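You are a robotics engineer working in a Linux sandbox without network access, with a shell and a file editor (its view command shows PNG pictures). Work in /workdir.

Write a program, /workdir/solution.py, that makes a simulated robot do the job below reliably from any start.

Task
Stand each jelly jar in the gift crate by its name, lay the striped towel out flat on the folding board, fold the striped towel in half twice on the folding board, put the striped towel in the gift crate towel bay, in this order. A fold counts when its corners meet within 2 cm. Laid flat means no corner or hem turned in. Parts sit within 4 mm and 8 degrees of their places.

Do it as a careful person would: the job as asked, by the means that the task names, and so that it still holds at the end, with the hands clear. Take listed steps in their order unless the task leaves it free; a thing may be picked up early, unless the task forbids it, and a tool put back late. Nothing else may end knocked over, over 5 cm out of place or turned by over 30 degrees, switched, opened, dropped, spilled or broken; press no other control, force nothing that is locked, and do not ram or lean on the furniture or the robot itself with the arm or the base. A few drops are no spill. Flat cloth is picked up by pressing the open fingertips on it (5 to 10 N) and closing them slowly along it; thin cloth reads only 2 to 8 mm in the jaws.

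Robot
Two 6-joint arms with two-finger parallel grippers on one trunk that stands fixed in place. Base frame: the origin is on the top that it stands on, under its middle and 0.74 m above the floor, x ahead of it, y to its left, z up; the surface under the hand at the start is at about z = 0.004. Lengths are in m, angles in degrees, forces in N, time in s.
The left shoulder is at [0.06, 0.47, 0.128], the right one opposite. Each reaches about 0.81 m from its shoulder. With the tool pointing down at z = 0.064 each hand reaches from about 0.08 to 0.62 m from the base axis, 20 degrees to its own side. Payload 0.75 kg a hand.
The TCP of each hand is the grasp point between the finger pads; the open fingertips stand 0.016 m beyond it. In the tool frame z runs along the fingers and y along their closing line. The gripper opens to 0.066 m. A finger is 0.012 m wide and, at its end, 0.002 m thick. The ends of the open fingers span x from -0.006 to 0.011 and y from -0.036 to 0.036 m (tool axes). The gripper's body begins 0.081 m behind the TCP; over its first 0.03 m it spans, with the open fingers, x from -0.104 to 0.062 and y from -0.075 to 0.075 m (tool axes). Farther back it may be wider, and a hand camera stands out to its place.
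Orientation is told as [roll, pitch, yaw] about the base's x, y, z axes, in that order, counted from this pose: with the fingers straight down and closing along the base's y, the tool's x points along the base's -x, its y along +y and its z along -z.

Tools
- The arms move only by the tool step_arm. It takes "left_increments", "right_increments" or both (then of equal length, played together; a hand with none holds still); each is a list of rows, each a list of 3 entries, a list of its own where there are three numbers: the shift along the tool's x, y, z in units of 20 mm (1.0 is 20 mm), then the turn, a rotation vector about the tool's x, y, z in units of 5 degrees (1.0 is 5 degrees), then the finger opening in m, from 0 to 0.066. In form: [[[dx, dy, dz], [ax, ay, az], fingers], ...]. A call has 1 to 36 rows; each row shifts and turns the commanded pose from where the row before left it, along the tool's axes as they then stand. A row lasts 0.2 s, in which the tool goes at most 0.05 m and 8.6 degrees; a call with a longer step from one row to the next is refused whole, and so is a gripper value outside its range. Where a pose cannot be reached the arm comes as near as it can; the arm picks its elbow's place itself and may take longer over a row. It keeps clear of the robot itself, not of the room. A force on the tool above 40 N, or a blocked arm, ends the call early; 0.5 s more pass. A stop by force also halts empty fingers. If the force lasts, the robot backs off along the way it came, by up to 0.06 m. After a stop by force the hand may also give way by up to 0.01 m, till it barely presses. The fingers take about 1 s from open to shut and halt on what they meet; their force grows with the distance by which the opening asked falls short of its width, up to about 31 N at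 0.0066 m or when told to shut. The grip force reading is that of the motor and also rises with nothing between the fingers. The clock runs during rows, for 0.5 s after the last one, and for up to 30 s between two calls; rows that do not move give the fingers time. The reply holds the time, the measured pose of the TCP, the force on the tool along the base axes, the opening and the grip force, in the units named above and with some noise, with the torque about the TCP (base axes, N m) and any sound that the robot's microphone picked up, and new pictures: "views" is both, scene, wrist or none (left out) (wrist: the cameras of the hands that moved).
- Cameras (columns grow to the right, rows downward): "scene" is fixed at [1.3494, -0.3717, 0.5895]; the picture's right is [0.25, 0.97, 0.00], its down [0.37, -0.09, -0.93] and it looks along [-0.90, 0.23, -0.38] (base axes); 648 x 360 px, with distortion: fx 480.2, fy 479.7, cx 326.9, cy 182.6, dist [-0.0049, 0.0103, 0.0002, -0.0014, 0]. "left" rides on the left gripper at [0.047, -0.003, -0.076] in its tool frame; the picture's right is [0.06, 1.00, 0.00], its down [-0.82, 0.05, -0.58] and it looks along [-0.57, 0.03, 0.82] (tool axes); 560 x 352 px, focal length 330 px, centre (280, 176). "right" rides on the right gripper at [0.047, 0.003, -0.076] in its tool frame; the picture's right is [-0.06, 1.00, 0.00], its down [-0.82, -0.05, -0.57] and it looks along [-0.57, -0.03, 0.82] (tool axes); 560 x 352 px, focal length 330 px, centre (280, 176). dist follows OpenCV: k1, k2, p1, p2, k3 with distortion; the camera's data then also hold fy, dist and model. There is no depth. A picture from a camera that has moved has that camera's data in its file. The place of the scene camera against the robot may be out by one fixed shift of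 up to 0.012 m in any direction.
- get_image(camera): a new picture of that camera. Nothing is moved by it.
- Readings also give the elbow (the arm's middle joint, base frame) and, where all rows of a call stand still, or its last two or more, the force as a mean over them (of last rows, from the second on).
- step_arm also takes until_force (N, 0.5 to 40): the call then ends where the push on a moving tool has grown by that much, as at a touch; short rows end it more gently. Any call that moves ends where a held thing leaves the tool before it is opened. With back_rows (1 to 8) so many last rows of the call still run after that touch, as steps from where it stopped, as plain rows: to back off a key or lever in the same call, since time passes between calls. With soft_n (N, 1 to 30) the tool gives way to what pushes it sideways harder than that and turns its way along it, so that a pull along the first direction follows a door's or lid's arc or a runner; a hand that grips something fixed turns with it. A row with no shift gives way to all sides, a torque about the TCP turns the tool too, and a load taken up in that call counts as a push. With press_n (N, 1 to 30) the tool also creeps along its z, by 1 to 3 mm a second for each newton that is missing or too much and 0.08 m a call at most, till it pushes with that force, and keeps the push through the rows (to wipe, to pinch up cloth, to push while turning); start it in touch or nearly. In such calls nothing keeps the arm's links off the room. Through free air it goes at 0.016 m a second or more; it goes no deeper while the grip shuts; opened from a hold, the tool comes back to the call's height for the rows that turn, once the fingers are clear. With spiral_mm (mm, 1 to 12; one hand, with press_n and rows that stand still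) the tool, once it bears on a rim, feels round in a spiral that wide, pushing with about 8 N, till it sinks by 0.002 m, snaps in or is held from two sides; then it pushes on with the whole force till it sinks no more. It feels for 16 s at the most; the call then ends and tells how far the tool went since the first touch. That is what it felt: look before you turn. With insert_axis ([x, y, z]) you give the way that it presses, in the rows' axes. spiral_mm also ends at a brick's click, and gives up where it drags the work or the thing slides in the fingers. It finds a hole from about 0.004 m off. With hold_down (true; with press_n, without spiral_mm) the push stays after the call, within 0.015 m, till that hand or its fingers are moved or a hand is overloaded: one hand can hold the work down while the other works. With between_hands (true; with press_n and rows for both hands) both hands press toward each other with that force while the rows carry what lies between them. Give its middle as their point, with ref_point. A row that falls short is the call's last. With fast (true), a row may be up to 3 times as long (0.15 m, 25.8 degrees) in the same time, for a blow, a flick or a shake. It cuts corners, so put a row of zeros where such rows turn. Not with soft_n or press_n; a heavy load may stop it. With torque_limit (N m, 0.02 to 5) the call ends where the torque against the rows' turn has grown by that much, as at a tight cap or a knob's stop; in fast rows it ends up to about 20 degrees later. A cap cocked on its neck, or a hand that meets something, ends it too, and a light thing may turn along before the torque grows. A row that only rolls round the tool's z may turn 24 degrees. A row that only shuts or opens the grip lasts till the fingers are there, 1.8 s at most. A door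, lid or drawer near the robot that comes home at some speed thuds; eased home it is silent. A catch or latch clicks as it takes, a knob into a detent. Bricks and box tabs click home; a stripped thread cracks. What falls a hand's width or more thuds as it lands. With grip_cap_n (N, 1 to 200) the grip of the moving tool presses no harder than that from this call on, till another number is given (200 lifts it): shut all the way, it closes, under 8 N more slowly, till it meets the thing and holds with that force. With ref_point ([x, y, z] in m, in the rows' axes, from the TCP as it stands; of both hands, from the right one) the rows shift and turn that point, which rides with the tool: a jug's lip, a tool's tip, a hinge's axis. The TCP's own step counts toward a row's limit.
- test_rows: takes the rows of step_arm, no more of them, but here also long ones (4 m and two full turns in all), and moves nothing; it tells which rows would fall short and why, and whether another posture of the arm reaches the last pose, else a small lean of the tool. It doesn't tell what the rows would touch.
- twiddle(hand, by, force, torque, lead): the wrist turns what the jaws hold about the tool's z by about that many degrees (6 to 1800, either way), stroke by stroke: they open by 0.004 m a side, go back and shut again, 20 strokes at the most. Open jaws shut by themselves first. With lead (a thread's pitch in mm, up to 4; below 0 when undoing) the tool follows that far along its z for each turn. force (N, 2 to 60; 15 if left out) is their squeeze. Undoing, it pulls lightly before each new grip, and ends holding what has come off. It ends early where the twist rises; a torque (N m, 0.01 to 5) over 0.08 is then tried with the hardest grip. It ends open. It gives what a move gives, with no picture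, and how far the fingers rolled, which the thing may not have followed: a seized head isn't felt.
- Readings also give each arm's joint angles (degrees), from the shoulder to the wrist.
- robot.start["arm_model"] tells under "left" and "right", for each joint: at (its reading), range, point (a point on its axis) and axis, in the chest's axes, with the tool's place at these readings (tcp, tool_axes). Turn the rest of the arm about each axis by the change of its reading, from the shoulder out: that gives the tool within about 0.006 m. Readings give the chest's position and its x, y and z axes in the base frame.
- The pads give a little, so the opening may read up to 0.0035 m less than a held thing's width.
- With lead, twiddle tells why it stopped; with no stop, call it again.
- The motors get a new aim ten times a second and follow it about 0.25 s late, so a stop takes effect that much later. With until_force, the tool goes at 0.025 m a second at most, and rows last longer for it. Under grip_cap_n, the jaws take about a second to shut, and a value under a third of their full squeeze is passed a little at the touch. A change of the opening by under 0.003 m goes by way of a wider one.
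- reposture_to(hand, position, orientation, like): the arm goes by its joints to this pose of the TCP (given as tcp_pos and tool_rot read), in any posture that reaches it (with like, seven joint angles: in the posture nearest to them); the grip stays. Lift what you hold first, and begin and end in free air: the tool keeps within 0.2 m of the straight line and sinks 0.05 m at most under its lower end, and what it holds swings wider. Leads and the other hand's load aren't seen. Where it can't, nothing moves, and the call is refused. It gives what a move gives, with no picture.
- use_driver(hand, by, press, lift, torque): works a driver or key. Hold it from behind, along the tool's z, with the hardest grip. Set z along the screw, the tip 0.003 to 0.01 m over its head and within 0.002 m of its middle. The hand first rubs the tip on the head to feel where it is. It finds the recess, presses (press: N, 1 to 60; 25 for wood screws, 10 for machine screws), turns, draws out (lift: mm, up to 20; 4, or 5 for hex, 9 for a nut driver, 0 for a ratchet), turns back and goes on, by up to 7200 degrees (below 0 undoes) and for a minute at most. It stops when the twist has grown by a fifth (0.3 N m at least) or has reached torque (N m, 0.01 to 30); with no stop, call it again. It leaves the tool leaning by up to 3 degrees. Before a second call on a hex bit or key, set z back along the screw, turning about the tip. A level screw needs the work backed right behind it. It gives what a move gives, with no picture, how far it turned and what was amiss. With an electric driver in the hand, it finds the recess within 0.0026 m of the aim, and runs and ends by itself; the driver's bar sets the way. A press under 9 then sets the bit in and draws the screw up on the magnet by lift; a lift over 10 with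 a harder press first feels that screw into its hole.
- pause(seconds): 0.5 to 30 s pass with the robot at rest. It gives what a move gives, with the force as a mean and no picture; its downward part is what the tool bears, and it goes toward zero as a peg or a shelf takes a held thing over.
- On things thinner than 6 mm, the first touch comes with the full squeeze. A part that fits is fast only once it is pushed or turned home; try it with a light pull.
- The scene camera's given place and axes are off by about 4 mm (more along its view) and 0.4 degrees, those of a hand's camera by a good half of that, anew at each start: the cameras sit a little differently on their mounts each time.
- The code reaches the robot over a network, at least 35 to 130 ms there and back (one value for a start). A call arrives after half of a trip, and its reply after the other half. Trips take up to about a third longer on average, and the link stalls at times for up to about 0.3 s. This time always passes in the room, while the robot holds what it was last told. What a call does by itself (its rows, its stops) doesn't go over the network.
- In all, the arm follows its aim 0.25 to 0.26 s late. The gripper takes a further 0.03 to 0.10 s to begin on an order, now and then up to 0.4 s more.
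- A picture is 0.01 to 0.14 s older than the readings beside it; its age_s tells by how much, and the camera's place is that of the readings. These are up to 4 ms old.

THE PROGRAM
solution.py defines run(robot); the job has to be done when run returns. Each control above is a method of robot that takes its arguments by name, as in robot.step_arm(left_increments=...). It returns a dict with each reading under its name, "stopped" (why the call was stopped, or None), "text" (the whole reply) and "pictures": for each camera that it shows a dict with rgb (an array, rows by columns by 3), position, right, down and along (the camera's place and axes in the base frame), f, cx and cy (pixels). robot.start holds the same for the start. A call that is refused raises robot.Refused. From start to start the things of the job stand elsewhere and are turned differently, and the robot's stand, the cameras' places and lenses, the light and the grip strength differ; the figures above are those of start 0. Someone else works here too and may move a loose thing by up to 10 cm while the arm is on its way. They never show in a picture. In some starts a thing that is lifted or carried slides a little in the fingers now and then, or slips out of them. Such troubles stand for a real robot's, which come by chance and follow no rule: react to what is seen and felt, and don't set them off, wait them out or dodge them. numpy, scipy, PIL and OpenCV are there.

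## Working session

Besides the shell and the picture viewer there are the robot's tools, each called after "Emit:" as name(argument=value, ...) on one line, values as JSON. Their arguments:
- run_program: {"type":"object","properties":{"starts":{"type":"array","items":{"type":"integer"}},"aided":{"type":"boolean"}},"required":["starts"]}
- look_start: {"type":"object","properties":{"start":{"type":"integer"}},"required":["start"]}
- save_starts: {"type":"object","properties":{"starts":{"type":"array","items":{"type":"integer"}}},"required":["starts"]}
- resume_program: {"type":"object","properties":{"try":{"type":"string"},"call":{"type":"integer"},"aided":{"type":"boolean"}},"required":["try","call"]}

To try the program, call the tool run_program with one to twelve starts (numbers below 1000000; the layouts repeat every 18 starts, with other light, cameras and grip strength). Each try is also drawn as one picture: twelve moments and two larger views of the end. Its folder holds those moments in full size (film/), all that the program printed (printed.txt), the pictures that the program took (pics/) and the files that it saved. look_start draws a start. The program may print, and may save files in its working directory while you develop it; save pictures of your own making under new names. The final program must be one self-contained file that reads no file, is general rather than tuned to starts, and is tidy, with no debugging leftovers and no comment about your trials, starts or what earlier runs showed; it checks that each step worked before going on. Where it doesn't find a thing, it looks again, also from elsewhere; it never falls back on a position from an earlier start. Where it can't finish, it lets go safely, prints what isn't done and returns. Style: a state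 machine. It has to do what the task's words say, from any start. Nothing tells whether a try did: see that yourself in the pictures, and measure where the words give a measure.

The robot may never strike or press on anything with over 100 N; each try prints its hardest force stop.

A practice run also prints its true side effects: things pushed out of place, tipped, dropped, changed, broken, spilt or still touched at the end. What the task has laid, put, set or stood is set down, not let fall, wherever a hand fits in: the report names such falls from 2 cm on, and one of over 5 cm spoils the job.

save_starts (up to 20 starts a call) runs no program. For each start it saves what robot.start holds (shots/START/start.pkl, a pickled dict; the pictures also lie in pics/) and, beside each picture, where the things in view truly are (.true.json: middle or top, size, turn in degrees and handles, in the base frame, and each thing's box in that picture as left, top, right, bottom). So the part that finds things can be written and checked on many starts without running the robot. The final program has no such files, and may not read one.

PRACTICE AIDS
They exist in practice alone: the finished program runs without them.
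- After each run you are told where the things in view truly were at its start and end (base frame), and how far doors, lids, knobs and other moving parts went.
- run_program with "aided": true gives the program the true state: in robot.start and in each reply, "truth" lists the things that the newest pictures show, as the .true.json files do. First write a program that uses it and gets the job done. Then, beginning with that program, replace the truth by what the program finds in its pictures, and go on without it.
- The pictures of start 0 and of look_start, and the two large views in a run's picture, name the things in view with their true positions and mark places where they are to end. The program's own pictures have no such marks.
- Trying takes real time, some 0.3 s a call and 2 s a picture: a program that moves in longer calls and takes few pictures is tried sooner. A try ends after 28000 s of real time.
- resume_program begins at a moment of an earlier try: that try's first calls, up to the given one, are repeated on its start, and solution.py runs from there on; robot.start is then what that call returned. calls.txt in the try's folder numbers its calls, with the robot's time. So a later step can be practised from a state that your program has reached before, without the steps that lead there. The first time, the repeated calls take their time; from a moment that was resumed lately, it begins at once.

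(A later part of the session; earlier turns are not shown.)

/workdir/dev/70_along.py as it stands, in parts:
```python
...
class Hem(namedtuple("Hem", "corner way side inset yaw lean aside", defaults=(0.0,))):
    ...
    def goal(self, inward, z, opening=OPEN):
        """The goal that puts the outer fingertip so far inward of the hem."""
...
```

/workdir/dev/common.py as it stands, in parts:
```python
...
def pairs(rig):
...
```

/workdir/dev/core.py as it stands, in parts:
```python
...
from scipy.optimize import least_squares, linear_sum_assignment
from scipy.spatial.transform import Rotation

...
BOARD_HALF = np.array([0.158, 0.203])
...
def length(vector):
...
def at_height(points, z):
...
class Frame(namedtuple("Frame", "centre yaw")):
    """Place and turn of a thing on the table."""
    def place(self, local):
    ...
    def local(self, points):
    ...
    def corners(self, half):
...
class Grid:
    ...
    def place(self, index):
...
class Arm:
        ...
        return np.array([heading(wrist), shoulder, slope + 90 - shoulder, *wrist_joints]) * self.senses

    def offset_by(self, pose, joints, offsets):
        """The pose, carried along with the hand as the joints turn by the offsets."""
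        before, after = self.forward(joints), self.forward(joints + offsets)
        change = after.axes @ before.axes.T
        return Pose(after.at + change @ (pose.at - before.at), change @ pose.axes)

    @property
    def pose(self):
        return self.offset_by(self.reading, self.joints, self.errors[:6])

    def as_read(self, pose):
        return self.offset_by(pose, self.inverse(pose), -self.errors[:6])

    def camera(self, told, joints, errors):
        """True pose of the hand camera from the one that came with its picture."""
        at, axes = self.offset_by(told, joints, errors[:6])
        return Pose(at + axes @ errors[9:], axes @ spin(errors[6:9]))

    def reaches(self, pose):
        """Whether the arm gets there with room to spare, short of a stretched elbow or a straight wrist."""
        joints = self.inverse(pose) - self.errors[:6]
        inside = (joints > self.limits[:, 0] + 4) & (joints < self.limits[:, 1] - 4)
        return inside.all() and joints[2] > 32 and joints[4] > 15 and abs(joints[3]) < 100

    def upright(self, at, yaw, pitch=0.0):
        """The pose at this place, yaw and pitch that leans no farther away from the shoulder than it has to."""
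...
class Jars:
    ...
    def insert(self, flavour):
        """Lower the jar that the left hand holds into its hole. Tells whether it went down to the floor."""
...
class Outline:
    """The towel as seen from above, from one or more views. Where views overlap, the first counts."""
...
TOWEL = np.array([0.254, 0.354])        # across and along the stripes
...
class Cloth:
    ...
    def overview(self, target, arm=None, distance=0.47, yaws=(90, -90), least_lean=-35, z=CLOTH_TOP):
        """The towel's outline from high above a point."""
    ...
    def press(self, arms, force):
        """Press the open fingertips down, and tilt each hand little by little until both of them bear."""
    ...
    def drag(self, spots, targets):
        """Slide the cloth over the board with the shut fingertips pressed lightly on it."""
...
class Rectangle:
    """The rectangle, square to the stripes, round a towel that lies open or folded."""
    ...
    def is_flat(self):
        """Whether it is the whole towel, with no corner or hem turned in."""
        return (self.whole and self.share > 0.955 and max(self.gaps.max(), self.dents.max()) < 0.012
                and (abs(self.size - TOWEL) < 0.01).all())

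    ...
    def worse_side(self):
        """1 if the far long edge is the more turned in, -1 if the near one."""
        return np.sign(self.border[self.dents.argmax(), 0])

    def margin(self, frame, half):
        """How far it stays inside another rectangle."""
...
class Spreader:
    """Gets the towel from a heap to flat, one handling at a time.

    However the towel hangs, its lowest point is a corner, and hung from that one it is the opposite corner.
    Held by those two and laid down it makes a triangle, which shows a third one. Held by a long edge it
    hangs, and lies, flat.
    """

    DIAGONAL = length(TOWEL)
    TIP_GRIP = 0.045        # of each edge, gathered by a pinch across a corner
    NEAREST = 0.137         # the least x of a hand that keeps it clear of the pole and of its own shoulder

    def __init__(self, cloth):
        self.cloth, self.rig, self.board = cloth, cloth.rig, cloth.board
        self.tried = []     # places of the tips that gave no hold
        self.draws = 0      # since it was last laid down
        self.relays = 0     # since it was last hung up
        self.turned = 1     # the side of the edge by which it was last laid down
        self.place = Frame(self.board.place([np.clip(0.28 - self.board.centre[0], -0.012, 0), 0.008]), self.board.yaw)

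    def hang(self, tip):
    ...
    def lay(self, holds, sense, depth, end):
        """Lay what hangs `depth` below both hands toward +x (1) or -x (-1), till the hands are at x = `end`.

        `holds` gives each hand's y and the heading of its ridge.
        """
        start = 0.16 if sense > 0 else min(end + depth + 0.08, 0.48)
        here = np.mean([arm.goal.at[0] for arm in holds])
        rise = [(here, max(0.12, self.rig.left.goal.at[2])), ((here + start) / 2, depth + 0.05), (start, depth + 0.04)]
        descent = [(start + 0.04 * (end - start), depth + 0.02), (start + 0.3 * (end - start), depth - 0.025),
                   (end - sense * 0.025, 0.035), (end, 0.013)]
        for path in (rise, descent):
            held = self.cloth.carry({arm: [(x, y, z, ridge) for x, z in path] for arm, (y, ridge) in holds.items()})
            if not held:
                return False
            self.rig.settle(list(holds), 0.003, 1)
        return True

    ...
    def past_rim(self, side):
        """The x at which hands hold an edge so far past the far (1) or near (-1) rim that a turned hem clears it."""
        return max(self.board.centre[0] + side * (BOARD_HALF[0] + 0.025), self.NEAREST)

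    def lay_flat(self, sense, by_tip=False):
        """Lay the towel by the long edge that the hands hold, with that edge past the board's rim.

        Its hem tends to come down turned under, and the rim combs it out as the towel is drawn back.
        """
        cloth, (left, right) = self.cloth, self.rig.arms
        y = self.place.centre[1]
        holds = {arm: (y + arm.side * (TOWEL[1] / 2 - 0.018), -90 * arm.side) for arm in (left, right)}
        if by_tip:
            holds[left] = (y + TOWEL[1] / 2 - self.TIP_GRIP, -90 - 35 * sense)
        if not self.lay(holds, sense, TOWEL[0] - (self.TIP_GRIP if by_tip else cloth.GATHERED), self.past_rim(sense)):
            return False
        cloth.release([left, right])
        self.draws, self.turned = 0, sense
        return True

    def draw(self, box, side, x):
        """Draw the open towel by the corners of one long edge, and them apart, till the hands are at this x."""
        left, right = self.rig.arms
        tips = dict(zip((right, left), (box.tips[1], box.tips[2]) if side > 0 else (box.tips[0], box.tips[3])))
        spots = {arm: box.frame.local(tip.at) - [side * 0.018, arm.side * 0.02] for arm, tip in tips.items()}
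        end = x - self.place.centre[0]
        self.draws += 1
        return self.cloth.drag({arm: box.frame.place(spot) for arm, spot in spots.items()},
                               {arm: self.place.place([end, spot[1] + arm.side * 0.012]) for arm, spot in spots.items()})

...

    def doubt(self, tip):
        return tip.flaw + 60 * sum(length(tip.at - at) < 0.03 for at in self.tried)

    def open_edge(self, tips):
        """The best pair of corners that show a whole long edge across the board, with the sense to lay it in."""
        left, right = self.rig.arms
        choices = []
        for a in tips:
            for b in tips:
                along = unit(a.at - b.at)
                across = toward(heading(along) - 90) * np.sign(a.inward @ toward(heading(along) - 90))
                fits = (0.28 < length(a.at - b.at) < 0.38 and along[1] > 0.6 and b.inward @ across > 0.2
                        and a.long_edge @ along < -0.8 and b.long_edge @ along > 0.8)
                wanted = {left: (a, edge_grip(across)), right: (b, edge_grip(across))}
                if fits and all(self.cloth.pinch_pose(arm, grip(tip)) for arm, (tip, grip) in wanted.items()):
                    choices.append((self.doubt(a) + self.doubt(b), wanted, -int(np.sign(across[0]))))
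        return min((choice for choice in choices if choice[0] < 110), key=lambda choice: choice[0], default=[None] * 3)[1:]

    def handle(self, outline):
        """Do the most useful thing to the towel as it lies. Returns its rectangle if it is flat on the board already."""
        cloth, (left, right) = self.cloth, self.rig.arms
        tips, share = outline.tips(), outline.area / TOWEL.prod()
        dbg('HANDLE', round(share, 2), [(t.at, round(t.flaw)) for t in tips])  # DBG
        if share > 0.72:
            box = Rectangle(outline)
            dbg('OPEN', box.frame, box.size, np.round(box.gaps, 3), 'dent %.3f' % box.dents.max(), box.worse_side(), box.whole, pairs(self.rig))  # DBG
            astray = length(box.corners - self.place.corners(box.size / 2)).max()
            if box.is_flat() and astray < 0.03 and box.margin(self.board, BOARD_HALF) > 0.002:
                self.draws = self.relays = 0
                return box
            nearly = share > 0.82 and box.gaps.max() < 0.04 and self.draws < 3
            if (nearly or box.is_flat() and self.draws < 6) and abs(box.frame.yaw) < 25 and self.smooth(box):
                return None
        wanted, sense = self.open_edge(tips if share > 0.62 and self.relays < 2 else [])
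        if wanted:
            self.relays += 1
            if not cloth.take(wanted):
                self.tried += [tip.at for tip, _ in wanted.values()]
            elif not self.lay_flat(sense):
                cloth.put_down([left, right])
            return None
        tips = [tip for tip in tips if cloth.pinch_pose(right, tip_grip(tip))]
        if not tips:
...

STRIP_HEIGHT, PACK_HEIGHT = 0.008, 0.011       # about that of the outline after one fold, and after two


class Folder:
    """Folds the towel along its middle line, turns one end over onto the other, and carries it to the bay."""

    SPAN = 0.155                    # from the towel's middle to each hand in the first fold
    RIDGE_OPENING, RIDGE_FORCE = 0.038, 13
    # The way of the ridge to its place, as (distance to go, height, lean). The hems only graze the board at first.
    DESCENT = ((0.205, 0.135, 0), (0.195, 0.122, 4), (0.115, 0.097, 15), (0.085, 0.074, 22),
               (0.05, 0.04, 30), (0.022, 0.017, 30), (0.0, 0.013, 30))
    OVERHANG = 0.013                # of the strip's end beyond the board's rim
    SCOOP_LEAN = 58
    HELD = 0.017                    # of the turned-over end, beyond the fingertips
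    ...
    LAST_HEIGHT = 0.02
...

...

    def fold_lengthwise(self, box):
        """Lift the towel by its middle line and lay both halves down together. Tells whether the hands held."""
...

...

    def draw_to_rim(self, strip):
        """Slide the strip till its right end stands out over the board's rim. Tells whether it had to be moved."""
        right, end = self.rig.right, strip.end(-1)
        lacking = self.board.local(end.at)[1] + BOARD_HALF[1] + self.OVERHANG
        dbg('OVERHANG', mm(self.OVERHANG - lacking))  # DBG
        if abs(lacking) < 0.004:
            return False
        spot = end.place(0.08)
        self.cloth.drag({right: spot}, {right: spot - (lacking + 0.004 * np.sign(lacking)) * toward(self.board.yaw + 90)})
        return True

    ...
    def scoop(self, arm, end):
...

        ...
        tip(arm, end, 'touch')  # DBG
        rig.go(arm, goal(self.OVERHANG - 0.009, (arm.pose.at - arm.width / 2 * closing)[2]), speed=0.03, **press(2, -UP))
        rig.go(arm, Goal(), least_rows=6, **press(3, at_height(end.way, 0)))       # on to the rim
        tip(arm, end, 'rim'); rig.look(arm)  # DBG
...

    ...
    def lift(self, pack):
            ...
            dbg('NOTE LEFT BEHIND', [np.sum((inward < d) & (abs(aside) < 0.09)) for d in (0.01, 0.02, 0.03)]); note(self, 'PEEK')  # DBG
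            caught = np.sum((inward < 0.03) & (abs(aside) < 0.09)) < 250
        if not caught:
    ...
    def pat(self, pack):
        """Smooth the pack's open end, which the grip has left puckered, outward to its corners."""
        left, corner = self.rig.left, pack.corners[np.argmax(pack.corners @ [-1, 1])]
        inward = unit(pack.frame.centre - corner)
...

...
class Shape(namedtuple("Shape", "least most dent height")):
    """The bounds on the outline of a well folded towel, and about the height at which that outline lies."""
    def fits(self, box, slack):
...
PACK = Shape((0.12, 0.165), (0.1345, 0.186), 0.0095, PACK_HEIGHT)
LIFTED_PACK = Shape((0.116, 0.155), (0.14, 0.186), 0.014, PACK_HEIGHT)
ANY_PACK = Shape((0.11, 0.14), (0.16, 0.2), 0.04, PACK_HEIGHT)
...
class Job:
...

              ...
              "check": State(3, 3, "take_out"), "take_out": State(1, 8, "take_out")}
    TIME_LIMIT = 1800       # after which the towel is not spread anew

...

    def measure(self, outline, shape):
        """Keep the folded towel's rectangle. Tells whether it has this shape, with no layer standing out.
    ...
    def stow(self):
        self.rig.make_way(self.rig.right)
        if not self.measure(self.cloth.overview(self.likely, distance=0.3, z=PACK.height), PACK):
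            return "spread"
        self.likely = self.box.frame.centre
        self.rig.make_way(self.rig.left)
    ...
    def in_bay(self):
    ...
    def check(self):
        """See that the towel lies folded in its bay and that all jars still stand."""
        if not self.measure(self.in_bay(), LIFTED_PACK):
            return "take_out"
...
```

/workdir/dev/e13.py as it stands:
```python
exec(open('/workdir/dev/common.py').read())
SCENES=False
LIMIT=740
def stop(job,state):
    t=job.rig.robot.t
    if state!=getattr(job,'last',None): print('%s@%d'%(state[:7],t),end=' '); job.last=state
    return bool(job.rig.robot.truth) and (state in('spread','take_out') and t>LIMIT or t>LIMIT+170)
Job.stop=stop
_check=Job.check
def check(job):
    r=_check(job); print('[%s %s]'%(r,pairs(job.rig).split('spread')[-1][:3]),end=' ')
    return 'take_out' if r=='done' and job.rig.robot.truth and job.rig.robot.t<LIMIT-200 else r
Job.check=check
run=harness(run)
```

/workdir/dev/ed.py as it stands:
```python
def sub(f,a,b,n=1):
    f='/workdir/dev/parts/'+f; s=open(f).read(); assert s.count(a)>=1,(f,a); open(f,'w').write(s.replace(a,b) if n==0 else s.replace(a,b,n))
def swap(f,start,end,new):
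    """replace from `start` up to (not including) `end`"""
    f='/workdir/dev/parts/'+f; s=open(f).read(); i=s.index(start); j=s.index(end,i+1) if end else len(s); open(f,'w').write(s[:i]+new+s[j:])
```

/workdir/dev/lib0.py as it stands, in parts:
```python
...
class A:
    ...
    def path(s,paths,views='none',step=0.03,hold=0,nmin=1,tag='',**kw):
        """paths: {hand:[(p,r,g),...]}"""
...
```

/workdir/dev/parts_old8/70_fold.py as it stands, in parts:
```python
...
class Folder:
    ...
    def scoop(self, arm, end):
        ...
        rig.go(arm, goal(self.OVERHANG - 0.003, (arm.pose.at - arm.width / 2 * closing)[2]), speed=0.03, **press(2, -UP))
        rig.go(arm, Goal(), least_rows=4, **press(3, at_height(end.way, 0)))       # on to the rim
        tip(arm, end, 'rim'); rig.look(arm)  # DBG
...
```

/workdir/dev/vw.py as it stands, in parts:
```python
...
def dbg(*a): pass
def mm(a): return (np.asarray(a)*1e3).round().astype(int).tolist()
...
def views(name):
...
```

```bash
cd /workdir/dev; sed -i "s#f='/workdir/dev/parts/'+f;#f='/workdir/dev/parts/'+f.removesuffix('.py')+'.py';#" ed.py; python - <<'E'
from ed import *
sub('00_head',"from scipy.spatial.transform","from scipy.spatial import ConvexHull\nfrom scipy.spatial.transform")
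F='70_fold'
sub(F,"OVERHANG = 0.013 ","OVERHANG = 0.014 ")
sub(F,"""        lacking = self.board.local(end.at)[1] + BOARD_HALF[1] + self.OVERHANG
        dbg('OVERHANG', mm(self.OVERHANG - lacking))  # DBG
        if abs(lacking) < 0.004:""","""        lacking = self.OVERHANG - self.overhang(end)
        dbg('OVERHANG', mm(self.OVERHANG - lacking))  # DBG
        if -0.005 < lacking < 0.0035:""")
sub(F,'''    def draw_to_rim(self, strip):''','''    def overhang(self, end):
        return -self.board.local(end.at)[1] - BOARD_HALF[1]

    def draw_to_rim(self, strip):''')
sub(F,"goal(self.OVERHANG - 0.009, (arm","goal(self.overhang(end) - 0.002, (arm")
sub(F,"least_rows=6, **press(3, at_height(end.way, 0)))","least_rows=4, **press(3, at_height(end.way, 0)))")
sub(F,"< 0.09)) < 250","< 0.09)) < 100")
sub(F,"lacking + 0.004 * np.sign(lacking)","lacking + 0.005 * np.sign(lacking)")
F='60_spread'
sub(F,'''        return (self.whole and self.share > 0.955 and max(self.gaps.max(), self.dents.max()) < 0.012
                and (abs(self.size - TOWEL) < 0.01).all())''','''        gap, dent = self.gaps.max(), self.dents.max()
        return (self.whole and self.share > 0.955 and dent < 0.012 and gap < (0.014 if dent < 0.008 else 0.012)
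                and (abs(self.size - TOWEL) < 0.01).all())''')
sub(F,'''        """1 if the far long edge is the more turned in, -1 if the near one."""
        return np.sign(self.border[self.dents.argmax(), 0])
''','''        """1 if the far long edge shows a turned-in hem or corner, -1 if the near one does, 0 if neither."""
        if self.dents.max() > 0.012:
            return np.sign(self.border[self.dents.argmax(), 0])
        return np.sign(self.frame.local(self.corners[self.gaps.argmax()])[0]) * (self.gaps.max() > 0.012)

    def corner(self, way):
        """The number of the corner that lies farthest this way."""
        return np.argmax(self.corners @ way)

    def notch(self, way):
        """The depth of the outline's deepest notch near a corner, as a layer that stands out there makes one."""
        points, border = self.outline.points, self.frame.place(self.border)
        tip = points[np.argmax(points @ (self.corners[self.corner(way)] - self.frame.centre))]
        hull = ConvexHull(points[length(points - tip) < 0.07]).equations
        return -(border[length(border - tip) < 0.058] @ hull[:, :2].T + hull[:, 2]).max(axis=1).min()
''')
sub(F,"""    NEAREST = 0.137         # the least x of a hand that keeps it clear of the pole and of its own shoulder
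""","""    NEAREST = 0.137         # the least x of a hand that keeps it clear of the pole
    RIGHTMOST = -0.158      # the least y of the towel's middle that keeps a hand there clear of the right shoulder
""")
sub(F,"start = 0.16 if sense","start = 0.175 if sense")
sub(F,'''        """The x at which hands hold an edge so far past the far (1) or near (-1) rim that a turned hem clears it."""
        return max(self.board.centre[0] + side * (BOARD_HALF[0] + 0.025), self.NEAREST)
''','''        """The middle between hands that hold an edge well past the far (1) or near (-1) rim, or as far as they get."""
        x, y = self.board.centre[0] + side * (BOARD_HALF[0] + 0.025), self.place.centre[1]
        return np.array([x, y] if side > 0 else [max(x, self.NEAREST), max(y, self.RIGHTMOST)])

    def can_comb(self, side):
        return abs(self.past_rim(side)[0] - self.board.centre[0]) > BOARD_HALF[0]
''')
sub(F,"        y = self.place.centre[1]\n        holds","        x, y = self.past_rim(sense)\n        holds")
sub(F,"cloth.GATHERED), self.past_rim(sense)):","cloth.GATHERED), x):")
swap(F,"    def draw(self, box, side, x):","    def doubt(self",'''    def draw(self, box, side, middle):
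        """Draw the open towel by the corners of one long edge, and them apart, till the hands are about this middle."""
        left, right = self.rig.arms
        tips = dict(zip((right, left), (box.tips[1], box.tips[2]) if side > 0 else (box.tips[0], box.tips[3])))
        spots = {arm: box.frame.local(tip.at) - [side * 0.018, arm.side * 0.02] for arm, tip in tips.items()}
        end = Frame(middle, self.place.yaw)
        self.draws += 1
        return self.cloth.drag({arm: box.frame.place(spot) for arm, spot in spots.items()},
                               {arm: end.place([0, spot[1] + arm.side * 0.012]) for arm, spot in spots.items()})

    def smooth(self, box):
        """Take a turned-in edge out past the board's rim, or draw the towel back from there to its place.

        Tells whether it did either. The flatter the towel is, the more draws it is worth.
        """
        astray, flat = self.place.local(box.frame.centre)[0], box.is_flat()
        side = 1 if flat else box.worse_side() or self.turned
        out = abs(astray) > 0.02 if flat else side * astray > 0.03
        if (box.share < (0.75 if out and side > 0 else 0.82) or box.gaps.max() > 0.04 or abs(box.frame.yaw) > 25
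                or self.draws >= (8 if flat else 5 if box.share > 0.94 else 3) + out):
            return False
        if out:
            back = -np.sign(astray)
            return self.draw(box, back, self.place.place([back * (box.size[0] / 2 - 0.012), 0]))
        return self.can_comb(side) and self.draw(box, side, self.past_rim(side) + [0.008 * side, 0])

''')
sub(F,"choices.append((self.doubt(a) + self.doubt(b), wanted, -int(np.sign(across[0]))))","""sense = -int(np.sign(across[0]))
                    choices.append((self.doubt(a) + self.doubt(b) + 40 * (not self.can_comb(sense)), wanted, sense))""")
swap(F,"        if share > 0.72:","        if wanted:",'''        edge_shows = share > 0.62
        if share > 0.72:
            box = Rectangle(outline)
            dbg('OPEN', box.frame, box.size, np.round(box.gaps, 3), 'dent %.3f' % box.dents.max(), box.worse_side(), box.whole, pairs(self.rig))  # DBG
            astray = length(box.corners - self.place.corners(box.size / 2)).max()
            if box.is_flat() and astray < 0.03 and box.margin(self.board, BOARD_HALF) > 0.002:
                self.draws = self.relays = 0
                return box
            edge_shows = box.size[1] > TOWEL[1] - 0.026         # or else a short hem is turned in
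            if edge_shows and self.smooth(box):
                return None
        wanted, sense = self.open_edge(tips if edge_shows and self.relays < 2 else [])
''')
F='80_job'
sub(F,"LIFTED_PACK = Shape((0.116, 0.155), (0.14, 0.186), 0.014, PACK_HEIGHT)","LIFTED_PACK = Shape((0.116, 0.16), (0.14, 0.186), 0.024, PACK_HEIGHT)")
swap(F,"    def measure(self","    def fold_lengthwise",'''    @property
    def slack(self):
        """What is let pass beyond the bounds: the more, the less time is left to fold the towel anew."""
        return np.interp(self.TIME_LIMIT - self.rig.time, [0, 400], [0.005, 0])

    def measure(self, outline, shape):
        """Keep the folded towel's rectangle. Tells whether it has this shape."""
        self.box = Rectangle(outline) if outline.area > 0.012 else None
        dbg('RESULT', shape.least, pairs(self.rig), self.box and ('| size', mm(self.box.size), 'gaps', mm(self.box.gaps), 'dent', mm(self.box.dents.max()), 'notch', mm(self.box.notch(NEAR_LEFT)), mm(self.box.notch(FAR_LEFT)), self.box.whole, self.box.frame))  # DBG
        return bool(self.box) and shape.fits(self.box, self.slack)

''')
sub(F,"""        if not self.measure(self.cloth.overview(self.likely, distance=0.3, z=PACK.height), PACK):
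            return "spread"
""","""        outline = self.cloth.overview(self.likely, distance=0.3, z=PACK.height)
        if not self.measure(outline, PACK) or self.box.gaps[self.box.corner(FAR_LEFT)] > self.CORNER_FLAW + self.slack:
            return "spread"
""")
sub(F,"if not self.measure(self.in_bay(), LIFTED_PACK):","if not self.measure(self.in_bay(), LIFTED_PACK) or self.box.notch(NEAR_LEFT) > self.CORNER_FLAW + self.slack:")
sub(F,"    TIME_LIMIT = 1800 ","    CORNER_FLAW = 0.0075    # the most that the outline may show where the four corners meet\n    TIME_LIMIT = 1800 ")
F='70_fold'
sub(F,"pack.corners[np.argmax(pack.corners @ [-1, 1])]","pack.corners[pack.corner(NEAR_LEFT)]")
sub(F,"and after two\n","and after two\nFAR_LEFT, NEAR_LEFT = (1, 1), (-1, 1)          # where the four corners meet on the board, and in the bay\n")
E
python build.py; cat > /tmp/c.py <<E
import sys; sys.path.insert(0,'/workdir/dev')
from vw import *
for n,I in (('76_18',[105]),('76_27',[72,111]),('76_25',[99]),('76_20',[81])):
    V=views(n)
    for i in I:
        v=V[i]; t=v.d['truth']['striped towel']; b=Rectangle(Outline([v],np.array(t['centre'][:2]),0.2,z=0.011)); print(n,i,b.notch(NEAR_LEFT),b.worse_side(),b.is_flat())
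class C: pass
c=C(); c.rig=C(); c.rig.arms=('l','r'); c.board=Frame(np.array([0.31,-0.195]),0.); s=Spreader(c); print(s.past_rim(1),s.past_rim(-1),s.can_comb(1),s.can_comb(-1))
E
python /tmp/c.py; grep -h "^OVERHANG" ../runs/076*/dbg.txt | tr '\n' ' '; grep -h "stopped\|blocked" ../runs/076*/dbg.txt | grep -v "as much as was asked\|held thing" | cut -c1-220
```

```text
76_18 105 0.005626275789118729 1.0 False
76_27 72 0.0037916831370767845 -1.0 False
76_27 111 0.007840634830712623 1.0 False
76_25 99 0.011953559564566396 -1.0 False
76_20 81 0.00287351847047862 -1.0 False
[ 0.493 -0.187] [ 0.137 -0.158] True True
OVERHANG -41 OVERHANG 12 OVERHANG -42 OVERHANG 10 OVERHANG 9 OVERHANG 9 OVERHANG 9 OVERHANG 15 OVERHANG -42 OVERHANG 10 OVERHANG -50 OVERHANG 13 OVERHANG 11 OVERHANG 11 OVERHANG -44 OVERHANG 12 OVERHANG -31 OVERHANG 13 OVERHANG -39 OVERHANG 11 OVERHANG 12 OVERHANG 12 OVERHANG 11 OVERHANG 11 OVERHANG 11 OVERHANG -48 OVERHANG 13 #486 t757 lift_off<drag<draw  L3 [0.1328, -0.012, 0.0223] [2.1, 1.8, -79.2] F[-1.0, 2.1, 3.2] w0.0087 R3 [0.1304, -0.3445, 0.0311] [2.6, -1.2, 39.6] F[0.6, 2.0, 3.7] w0.0084 stopped in row 3 (right hand): the force on th
#206 t289 release<lay_flat<open_diagonal  L7 [0.1333, -0.0572, 0.0272] [3.2, -0.8, -56.0] F[-0.9, 5.6, -0.5] w0.0502 R7 [0.1276, -0.3444, 0.0281] [-0.5, 0.3, 84.8] F[-0.6, 2.0, 0.9] w0.0499 stopped in row 5 (right hand):
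#270 t403 close_in<come_down<drag  L2 [0.3299, -0.0726, 0.022] [3.0, -6.2, -63.2] F[10.8, -21.7, 3.4] w0.008 R2 [0.3008, -0.3787, 0.0221] [-0.4, -1.6, 16.8] F[-1.8, -0.5, 3.7] w0.008 stopped in row 2 (right hand): the fo
#431 t696 release<lay_flat<open_diagonal  L7 [0.1368, -0.0561, 0.0258] [3.0, -0.8, -55.9] F[-1.1, 6.0, -1.5] w0.0499 R7 [0.1218, -0.3412, 0.0316] [-0.3, 0.2, 84.7] F[-2.7, 2.0, 1.9] w0.0506 stopped in row 6 (right hand):
#397 t573 settle<lay<open_diagonal  L1 [0.162, 0.0033, 0.2558] [3.5, 0.4, -93.0] F[-2.1, 2.6, -5.1] w0.0041 R1 [0.164, -0.3224, 0.2681] [2.9, 3.9, -86.7] F[-1.8, 5.0, -3.3] w0.003 stopped in row 1 (left hand): the force 
#232 t293 open_diagonal<handle<spread {'until_force': 12} R3 [0.2488, -0.1381, 0.2855] [-5.3, 1.4, -85.4] F[-4.5, 0.0, -6.3] w0.0023 stopped in row 2 (right hand): the force on the tool passed its limit at 40 N (the read
STRETCH stopped in row 2 (right hand): the force on the tool passed its limit at 40 N (the readings are from after the stop); the commanded pose is now the measured one 0.23066332841673878 0.0046 0.0023
#298 t408 carry<lay<lay_flat  L12 [0.151, 0.0881, 0.2661] [1.4, -1.1, -128.4] F[-2.2, 2.7, -6.1] w0.0038 R12 [0.1479, -0.195, 0.2639] [3.4, 0.2, 90.7] F[-0.8, 2.5, -4.3] w0.0038 stopped in row 2 (left hand): the force on
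#185 t241 release<lay_flat<open_diagonal  L7 [0.1399, -0.0515, 0.0258] [-2.7, 2.8, -50.6] F[0.3, -0.3, -0.9] w0.0497 R7 [0.1284, -0.344, 0.0274] [-1.2, 0.6, 90.0] F[-3.2, -2.2, -0.5] w0.0497 stopped in row 5 (right hand)
#376 t586 close_in<come_down<pinch  R2 [0.3262, -0.2575, 0.0223] [0.8, -2.5, -22.3] F[-0.3, -0.2, 4.2] w0.0511 stopped in row 2 (right hand): the force on the tool passed its limit at 51 N (the readings are from after th
#428 t678 release<lay_flat<open_diagonal  L7 [0.1413, -0.0508, 0.0259] [-2.5, 2.9, -50.5] F[0.9, 0.1, -1.0] w0.0502 R7 [0.1274, -0.3431, 0.0288] [-1.1, 0.2, 90.0] F[-2.7, -1.9, 1.1] w0.0497 stopped in row 5 (right hand):
```

```bash
cd /workdir/dev; python build.py e13.py
```

```text
2055 lines
```

Emit:
run_program(starts=[36,38,39,40,41,42,44,46,48,49,52,53], aided=true)

```text
start 36: the program ran to its end; ended at 779 s after 498 calls; force stops 0; side effects: none; picture: runs/077_start36/film.png
truly, at the start (base frame, m): cherry jelly jar middle [0.158, 0.366, 0.032], turned 126.0 degrees; peach jelly jar middle [0.076, 0.221, 0.032], turned 45.0 degrees; grape jelly jar middle [0.002, 0.319, 0.032], turned 115.0 degrees; mint jelly jar middle [0.161, 0.205, 0.032], turned 68.0 degrees; striped towel middle [0.313, -0.366, 0.02], its own corners [[0.209, -0.391, 0.017], [0.257, -0.363, 0.001], [0.318, -0.275, 0.009], [0.277, -0.421, 0.001]], 23% lying open; folding board top [0.31, -0.095, 0.004], turned 90.0 degrees; gift crate towel bay top [0.345, 0.242, 0.006], turned 90.0 degrees; gift crate middle [0.345, 0.29, 0.021], turned 90.0 degrees
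truly, at the end (base frame, m): cherry jelly jar middle [0.252, 0.402, 0.038], turned 150.0 degrees; peach jelly jar middle [0.314, 0.403, 0.038], turned 113.0 degrees; grape jelly jar middle [0.375, 0.402, 0.038], turned -166.0 degrees; mint jelly jar middle [0.439, 0.402, 0.038], turned 97.0 degrees; striped towel middle [0.343, 0.247, 0.014], its own corners [[0.296, 0.311, 0.013], [0.273, 0.299, 0.011], [0.272, 0.31, 0.014], [0.273, 0.31, 0.012]], 23% lying open; folding board top [0.31, -0.095, 0.004], turned 90.0 degrees; gift crate towel bay top [0.345, 0.242, 0.006], turned 90.0 degrees; gift crate middle [0.345, 0.29, 0.021], turned 90.0 degrees
survey@0 jars@22 spread@198 fold_le@575 check_s@618 fold_ac@626 check_s@639 fold_ac@644 stow@672 pat@751 check@766 [done  26]

start 38: the program ran to its end; ended at 886 s after 553 calls; force stops 0; side effects: none; picture: runs/077_start38/film.png
truly, at the start (base frame, m): cherry jelly jar middle [0.16, 0.224, 0.032], turned 153.0 degrees; peach jelly jar middle [0.153, 0.114, 0.032], turned -76.0 degrees; grape jelly jar middle [0.217, 0.399, 0.032], turned -114.0 degrees; mint jelly jar middle [0.085, 0.084, 0.032], turned 101.0 degrees; striped towel middle [0.349, -0.545, 0.017], its own corners [[0.235, -0.59, 0.01], [0.293, -0.526, 0.001], [0.381, -0.439, 0.001], [0.393, -0.586, 0.041]], 30% lying open; folding board top [0.31, -0.195, 0.004], turned 90.0 degrees; gift crate towel bay top [0.345, 0.142, 0.006], turned 90.0 degrees; gift crate middle [0.345, 0.19, 0.021], turned 90.0 degrees
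truly, at the end (base frame, m): cherry jelly jar middle [0.252, 0.302, 0.038], turned -178.0 degrees; peach jelly jar middle [0.316, 0.303, 0.038], turned -40.0 degrees; grape jelly jar middle [0.377, 0.304, 0.038], turned -129.0 degrees; mint jelly jar middle [0.438, 0.302, 0.038], turned 147.0 degrees; striped towel middle [0.275, -0.158, 0.01], its own corners [[0.298, -0.073, 0.04], [0.291, -0.068, 0.029], [0.293, -0.063, 0.019], [0.288, -0.063, 0.012]], 25% lying open; folding board top [0.31, -0.195, 0.004], turned 90.0 degrees; gift crate towel bay top [0.345, 0.142, 0.006], turned 90.0 degrees; gift crate middle [0.345, 0.19, 0.021], turned 90.0 degrees
survey@0 jars@23 spread@144 fold_le@325 check_s@370 fold_ac@379 check_s@390 fold_ac@395 stow@422 spread@462 fold_le@682 check_s@720 fold_ac@729 check_s@741 fold_ac@745 stow@773 spread@880

start 39: the program ran to its end; ended at 553 s after 375 calls; force stops 0; side effects: none; picture: runs/077_start39/film.png
truly, at the start (base frame, m): cherry jelly jar middle [0.149, 0.227, 0.032], turned 176.0 degrees; peach jelly jar middle [0.031, 0.119, 0.032], turned 179.0 degrees; grape jelly jar middle [0.039, 0.273, 0.032], turned 152.0 degrees; mint jelly jar middle [0.108, 0.044, 0.032], turned -102.0 degrees; striped towel middle [0.331, -0.417, 0.018], its own corners [[0.224, -0.436, 0.021], [0.273, -0.385, 0.001], [0.388, -0.351, 0.001], [0.367, -0.468, 0.042]], 26% lying open; folding board top [0.31, -0.145, 0.004], turned 90.0 degrees; gift crate towel bay top [0.345, 0.192, 0.006], turned 90.0 degrees; gift crate middle [0.345, 0.24, 0.021], turned 90.0 degrees
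truly, at the end (base frame, m): cherry jelly jar middle [0.252, 0.354, 0.038], turned -156.0 degrees; peach jelly jar middle [0.315, 0.352, 0.038], turned -137.0 degrees; grape jelly jar middle [0.376, 0.353, 0.038], turned -153.0 degrees; mint jelly jar middle [0.439, 0.353, 0.038], turned -50.0 degrees; striped towel middle [0.341, 0.191, 0.014], its own corners [[0.275, 0.258, 0.008], [0.272, 0.257, 0.007], [0.284, 0.253, 0.007], [0.276, 0.233, 0.01]], 23% lying open; folding board top [0.31, -0.145, 0.004], turned 90.0 degrees; gift crate towel bay top [0.345, 0.192, 0.006], turned 90.0 degrees; gift crate middle [0.345, 0.24, 0.021], turned 90.0 degrees
survey@0 jars@23 spread@158 fold_le@392 check_s@430 fold_ac@439 check_s@451 fold_ac@456 stow@484 pat@526 check@541 [done  25]

start 40: the program ran to its end; ended at 863 s after 527 calls; force stops 0; side effects: none; picture: runs/077_start40/film.png
truly, at the start (base frame, m): cherry jelly jar middle [0.167, 0.317, 0.032], turned 14.0 degrees; peach jelly jar middle [0.077, 0.075, 0.032], turned 22.0 degrees; grape jelly jar middle [0.284, 0.45, 0.032], turned -174.0 degrees; mint jelly jar middle [0.152, 0.177, 0.032], turned -70.0 degrees; striped towel middle [0.357, -0.492, 0.019], its own corners [[0.241, -0.507, 0.004], [0.3, -0.461, 0.001], [0.442, -0.417, 0.001], [0.325, -0.533, 0.007]], 24% lying open; folding board top [0.31, -0.145, 0.004], turned 90.0 degrees; gift crate towel bay top [0.345, 0.192, 0.006], turned 90.0 degrees; gift crate middle [0.345, 0.24, 0.021], turned 90.0 degrees
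truly, at the end (base frame, m): cherry jelly jar middle [0.253, 0.352, 0.038], turned 29.0 degrees; peach jelly jar middle [0.315, 0.353, 0.038], turned 69.0 degrees; grape jelly jar middle [0.377, 0.354, 0.038], turned 152.0 degrees; mint jelly jar middle [0.439, 0.355, 0.038], turned -38.0 degrees; striped towel middle [0.347, 0.196, 0.015], its own corners [[0.267, 0.253, 0.007], [0.266, 0.246, 0.007], [0.284, 0.242, 0.007], [0.296, 0.244, 0.007]], 25% lying open; folding board top [0.31, -0.145, 0.004], turned 90.0 degrees; gift crate towel bay top [0.345, 0.192, 0.006], turned 90.0 degrees; gift crate middle [0.345, 0.24, 0.021], turned 90.0 degrees
survey@0 jars@23 spread@149 fold_le@380 check_s@425 spread@433 fold_le@658 check_s@698 fold_ac@706 check_s@719 fold_ac@724 stow@753 pat@835 check@850 [done  30]

start 41: the program ran to its end; ended at 762 s after 503 calls; force stops 0; side effects: none; picture: runs/077_start41/film.png
truly, at the start (base frame, m): cherry jelly jar middle [0.167, 0.081, 0.032], turned -29.0 degrees; peach jelly jar middle [0.063, -0.129, 0.032], turned -46.0 degrees; grape jelly jar middle [0.127, 0.276, 0.032], turned 72.0 degrees; mint jelly jar middle [0.085, 0.074, 0.032], turned 36.0 degrees; striped towel middle [0.307, -0.465, 0.023], its own corners [[0.215, -0.511, 0.003], [0.257, -0.456, 0.003], [0.384, -0.395, 0.007], [0.27, -0.48, 0.046]], 21% lying open; folding board top [0.31, -0.195, 0.004], turned 90.0 degrees; gift crate towel bay top [0.345, 0.142, 0.006], turned 90.0 degrees; gift crate middle [0.345, 0.19, 0.021], turned 90.0 degrees; long post middle [0.195, 0.845, 0.085], turned 90.0 degrees
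truly, at the end (base frame, m): cherry jelly jar middle [0.251, 0.303, 0.038], turned 5.0 degrees; peach jelly jar middle [0.315, 0.305, 0.038], turned 19.0 degrees; grape jelly jar middle [0.378, 0.303, 0.038], turned 102.0 degrees; mint jelly jar middle [0.439, 0.302, 0.038], turned 82.0 degrees; striped towel middle [0.243, -0.113, 0.009], its own corners [[0.306, -0.061, 0.027], [0.307, -0.04, 0.021], [0.307, -0.036, 0.021], [0.298, -0.053, 0.005]], 26% lying open; folding board top [0.31, -0.195, 0.004], turned 90.0 degrees; gift crate towel bay top [0.345, 0.142, 0.006], turned 90.0 degrees; gift crate middle [0.345, 0.19, 0.021], turned 90.0 degrees
survey@0 jars@21 spread@160 fold_le@527 check_s@567 fold_ac@576 check_s@588 fold_ac@593 check_s@613 fold_ac@616 stow@645 spread@754

start 42: the program ran to its end; ended at 778 s after 472 calls; force stops 1, the hardest at 40 N; side effects: none; picture: runs/077_start42/film.png
truly, at the start (base frame, m): cherry jelly jar middle [0.002, 0.207, 0.032], turned 1.0 degrees; peach jelly jar middle [0.006, -0.094, 0.032], turned -90.0 degrees; grape jelly jar middle [0.071, 0.326, 0.032], turned -125.0 degrees; mint jelly jar middle [-0.002, 0.106, 0.032], turned 110.0 degrees; striped towel middle [0.358, -0.448, 0.02], its own corners [[0.266, -0.511, 0.003], [0.271, -0.437, 0.011], [0.416, -0.343, 0.005], [0.338, -0.448, 0.035]], 22% lying open; folding board top [0.26, -0.195, 0.004], turned 90.0 degrees; gift crate towel bay top [0.295, 0.142, 0.006], turned 90.0 degrees; gift crate middle [0.295, 0.19, 0.021], turned 90.0 degrees
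truly, at the end (base frame, m): cherry jelly jar middle [0.203, 0.302, 0.038], turned 64.0 degrees; peach jelly jar middle [0.265, 0.304, 0.038], turned 57.0 degrees; grape jelly jar middle [0.327, 0.305, 0.038], turned -58.0 degrees; mint jelly jar middle [0.39, 0.304, 0.038], turned 111.0 degrees; striped towel middle [0.395, -0.206, 0.011], its own corners [[0.389, -0.071, 0.005], [0.386, -0.067, 0.032], [0.251, -0.329, 0.011], [0.467, -0.35, 0.03]], 52% lying open; folding board top [0.26, -0.195, 0.004], turned 90.0 degrees; gift crate towel bay top [0.295, 0.142, 0.006], turned 90.0 degrees; gift crate middle [0.295, 0.19, 0.021], turned 90.0 degrees
survey@0 jars@22 spread@203

start 44: the program ran to its end; ended at 755 s after 446 calls; force stops 1, the hardest at 40 N; side effects: none; picture: runs/077_start44/film.png
truly, at the start (base frame, m): cherry jelly jar middle [0.014, 0.234, 0.032], turned -66.0 degrees; peach jelly jar middle [0.077, 0.089, 0.032], turned -103.0 degrees; grape jelly jar middle [0.157, 0.259, 0.032], turned 92.0 degrees; mint jelly jar middle [-0.001, 0.126, 0.032], turned -129.0 degrees; striped towel middle [0.361, -0.423, 0.02], its own corners [[0.265, -0.479, 0.013], [0.282, -0.412, 0.006], [0.388, -0.308, 0.005], [0.32, -0.461, 0.047]], 22% lying open; folding board top [0.31, -0.145, 0.004], turned 90.0 degrees; gift crate towel bay top [0.345, 0.192, 0.006], turned 90.0 degrees; gift crate middle [0.345, 0.24, 0.021], turned 90.0 degrees
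truly, at the end (base frame, m): cherry jelly jar middle [0.253, 0.354, 0.038], turned -4.0 degrees; peach jelly jar middle [0.316, 0.354, 0.038], turned -54.0 degrees; grape jelly jar middle [0.376, 0.353, 0.038], turned 118.0 degrees; mint jelly jar middle [0.439, 0.352, 0.038], turned -107.0 degrees; striped towel middle [0.386, -0.13, 0.005], its own corners [[0.512, -0.304, 0.001], [0.259, -0.309, 0.008], [0.261, 0.041, 0.005], [0.477, 0.018, 0.008]], 100% lying open; folding board top [0.31, -0.145, 0.004], turned 90.0 degrees; gift crate towel bay top [0.345, 0.192, 0.006], turned 90.0 degrees; gift crate middle [0.345, 0.24, 0.021], turned 90.0 degrees
survey@0 jars@23 spread@152

start 46: the program ran to its end; ended at 807 s after 501 calls; force stops 0; side effects: none; picture: runs/077_start46/film.png
truly, at the start (base frame, m): cherry jelly jar middle [-0.005, 0.184, 0.032], turned 110.0 degrees; peach jelly jar middle [0.067, 0.079, 0.032], turned -6.0 degrees; grape jelly jar middle [0.142, 0.261, 0.032], turned -78.0 degrees; mint jelly jar middle [0.136, 0.155, 0.032], turned -167.0 degrees; striped towel middle [0.373, -0.465, 0.02], its own corners [[0.278, -0.529, 0.017], [0.306, -0.462, 0.001], [0.388, -0.368, 0.001], [0.352, -0.523, 0.032]], 25% lying open; folding board top [0.31, -0.145, 0.004], turned 90.0 degrees; gift crate towel bay top [0.345, 0.192, 0.006], turned 90.0 degrees; gift crate middle [0.345, 0.24, 0.021], turned 90.0 degrees
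truly, at the end (base frame, m): cherry jelly jar middle [0.252, 0.355, 0.038], turned 174.0 degrees; peach jelly jar middle [0.316, 0.353, 0.038], turned -36.0 degrees; grape jelly jar middle [0.378, 0.355, 0.038], turned -49.0 degrees; mint jelly jar middle [0.437, 0.354, 0.038], turned -130.0 degrees; striped towel middle [0.213, -0.158, 0.008], its own corners [[0.104, 0.015, 0.009], [0.304, -0.002, 0.028], [0.333, -0.342, 0.008], [0.098, -0.31, 0.009]], 85% lying open; folding board top [0.31, -0.145, 0.004], turned 90.0 degrees; gift crate towel bay top [0.345, 0.192, 0.006], turned 90.0 degrees; gift crate middle [0.345, 0.24, 0.021], turned 90.0 degrees
survey@0 jars@22 spread@147

start 48: the program ran to its end; ended at 909 s after 575 calls; force stops 5, the hardest at 40 N; side effects: none; picture: runs/077_start48/film.png
truly, at the start (base frame, m): cherry jelly jar middle [-0.005, 0.258, 0.032], turned 72.0 degrees; peach jelly jar middle [0.08, 0.143, 0.032], turned -74.0 degrees; grape jelly jar middle [0.248, 0.533, 0.032], turned -174.0 degrees; mint jelly jar middle [0.142, 0.256, 0.032], turned 111.0 degrees; striped towel middle [0.352, -0.379, 0.019], its own corners [[0.297, -0.479, 0.011], [0.288, -0.414, 0.001], [0.342, -0.29, 0.001], [0.341, -0.42, 0.012]], 24% lying open; folding board top [0.31, -0.045, 0.004], turned 90.0 degrees; gift crate towel bay top [0.345, 0.292, 0.006], turned 90.0 degrees; gift crate middle [0.345, 0.34, 0.021], turned 90.0 degrees
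truly, at the end (base frame, m): cherry jelly jar middle [0.253, 0.454, 0.038], turned 138.0 degrees; peach jelly jar middle [0.316, 0.453, 0.038], turned -28.0 degrees; grape jelly jar middle [0.377, 0.454, 0.038], turned 127.0 degrees; mint jelly jar middle [0.438, 0.455, 0.038], turned 140.0 degrees; striped towel middle [0.249, -0.088, 0.006], its own corners [[0.307, 0.089, 0.017], [0.305, 0.083, 0.012], [0.306, -0.268, 0.001], [0.303, -0.263, 0.004]], 51% lying open; folding board top [0.31, -0.045, 0.004], turned 90.0 degrees; gift crate towel bay top [0.345, 0.292, 0.006], turned 90.0 degrees; gift crate middle [0.345, 0.34, 0.021], turned 90.0 degrees
survey@0 jars@23 spread@151 fold_le@693 check_s@732 fold_ac@741 check_s@753 fold_ac@758 check_s@779 fold_ac@782 check_s@803 fold_ac@806 check_s@826 fold_ac@830 check_s@850 fold_ac@854 check_s@874 fold_ac@877 check_s@898 fold_ac@901 spread@901

start 49: the program ran to its end; ended at 653 s after 442 calls; force stops 0; side effects: none; picture: runs/077_start49/film.png
truly, at the start (base frame, m): cherry jelly jar middle [0.115, 0.282, 0.032], turned -61.0 degrees; peach jelly jar middle [0.088, 0.086, 0.032], turned -48.0 degrees; grape jelly jar middle [0.006, 0.294, 0.032], turned -96.0 degrees; mint jelly jar middle [0.001, 0.177, 0.032], turned 33.0 degrees; striped towel middle [0.38, -0.492, 0.019], its own corners [[0.273, -0.545, 0.001], [0.286, -0.478, 0.009], [0.435, -0.397, 0.001], [0.359, -0.513, 0.022]], 25% lying open; folding board top [0.31, -0.145, 0.004], turned 90.0 degrees; gift crate towel bay top [0.345, 0.192, 0.006], turned 90.0 degrees; gift crate middle [0.345, 0.24, 0.021], turned 90.0 degrees
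truly, at the end (base frame, m): cherry jelly jar middle [0.253, 0.356, 0.038], turned -28.0 degrees; peach jelly jar middle [0.315, 0.353, 0.038], turned -3.0 degrees; grape jelly jar middle [0.377, 0.356, 0.038], turned -31.0 degrees; mint jelly jar middle [0.439, 0.354, 0.038], turned 94.0 degrees; striped towel middle [0.348, 0.201, 0.013], its own corners [[0.259, 0.24, 0.012], [0.265, 0.233, 0.007], [0.274, 0.245, 0.012], [0.275, 0.24, 0.007]], 25% lying open; folding board top [0.31, -0.145, 0.004], turned 90.0 degrees; gift crate middle [0.345, 0.24, 0.021], turned 90.0 degrees
survey@0 jars@22 spread@152 fold_le@490 check_s@528 fold_ac@537 check_s@550 fold_ac@554 stow@583 pat@626 check@641 [done  17]

start 52: the program ran to its end; ended at 757 s after 470 calls; force stops 0; side effects: none; picture: runs/077_start52/film.png
truly, at the start (base frame, m): cherry jelly jar middle [0.069, 0.186, 0.032], turned 132.0 degrees; peach jelly jar middle [0.082, -0.059, 0.032], turned -18.0 degrees; grape jelly jar middle [0.032, 0.338, 0.032], turned -109.0 degrees; mint jelly jar middle [0.151, 0.23, 0.032], turned 87.0 degrees; striped towel middle [0.327, -0.432, 0.019], its own corners [[0.222, -0.465, 0.012], [0.274, -0.431, 0.001], [0.376, -0.351, 0.001], [0.318, -0.467, 0.03]], 22% lying open; folding board top [0.31, -0.145, 0.004], turned 90.0 degrees; gift crate towel bay top [0.345, 0.192, 0.006], turned 90.0 degrees; gift crate middle [0.345, 0.24, 0.021], turned 90.0 degrees
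truly, at the end (base frame, m): cherry jelly jar middle [0.254, 0.354, 0.038], turned -176.0 degrees; peach jelly jar middle [0.316, 0.353, 0.038], turned -11.0 degrees; grape jelly jar middle [0.378, 0.355, 0.038], turned -15.0 degrees; mint jelly jar middle [0.44, 0.354, 0.038], turned 118.0 degrees; striped towel middle [0.197, -0.159, 0.015], its own corners [[0.228, -0.075, 0.005], [0.223, -0.03, 0.005], [0.193, -0.309, 0.005], [0.221, -0.326, 0.005]], 35% lying open; folding board top [0.31, -0.145, 0.004], turned 90.0 degrees; gift crate towel bay top [0.345, 0.192, 0.006], turned 90.0 degrees; gift crate middle [0.345, 0.24, 0.021], turned 90.0 degrees
survey@0 jars@23 spread@217 fold_le@649 check_s@694 spread@703

start 53: the program ran to its end; ended at 824 s after 499 calls; force stops 0; side effects: gift towel is still touched; picture: runs/077_start53/film.png
truly, at the start (base frame, m): cherry jelly jar middle [0.081, 0.219, 0.032], turned 71.0 degrees; peach jelly jar middle [0.098, 0.082, 0.032], turned 0.0 degrees; grape jelly jar middle [0.153, 0.246, 0.032], turned 1.0 degrees; mint jelly jar middle [0.161, 0.162, 0.032], turned 84.0 degrees; striped towel middle [0.325, -0.464, 0.018], its own corners [[0.235, -0.493, 0.004], [0.265, -0.468, 0.001], [0.371, -0.397, 0.006], [0.338, -0.509, 0.033]], 27% lying open; folding board top [0.31, -0.195, 0.004], turned 90.0 degrees; gift crate towel bay top [0.345, 0.142, 0.006], turned 90.0 degrees; gift crate middle [0.345, 0.19, 0.021], turned 90.0 degrees
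truly, at the end (base frame, m): cherry jelly jar middle [0.252, 0.303, 0.038], turned 118.0 degrees; peach jelly jar middle [0.314, 0.304, 0.038], turned 45.0 degrees; grape jelly jar middle [0.376, 0.304, 0.038], turned 30.0 degrees; mint jelly jar middle [0.44, 0.304, 0.038], turned 116.0 degrees; striped towel middle [0.282, -0.372, 0.075], its own corners [[0.418, -0.413, 0.042], [0.333, -0.435, 0.25], [0.201, -0.325, 0.025], [0.243, -0.203, 0.009]], 43% lying open; folding board top [0.31, -0.195, 0.004], turned 90.0 degrees; gift crate towel bay top [0.345, 0.142, 0.006], turned 90.0 degrees; gift crate middle [0.345, 0.19, 0.021], turned 90.0 degrees
survey@0 jars@22 spread@133 fold_le@271 check_s@311 fold_ac@320 check_s@332 fold_ac@337 stow@366 spread@369
```

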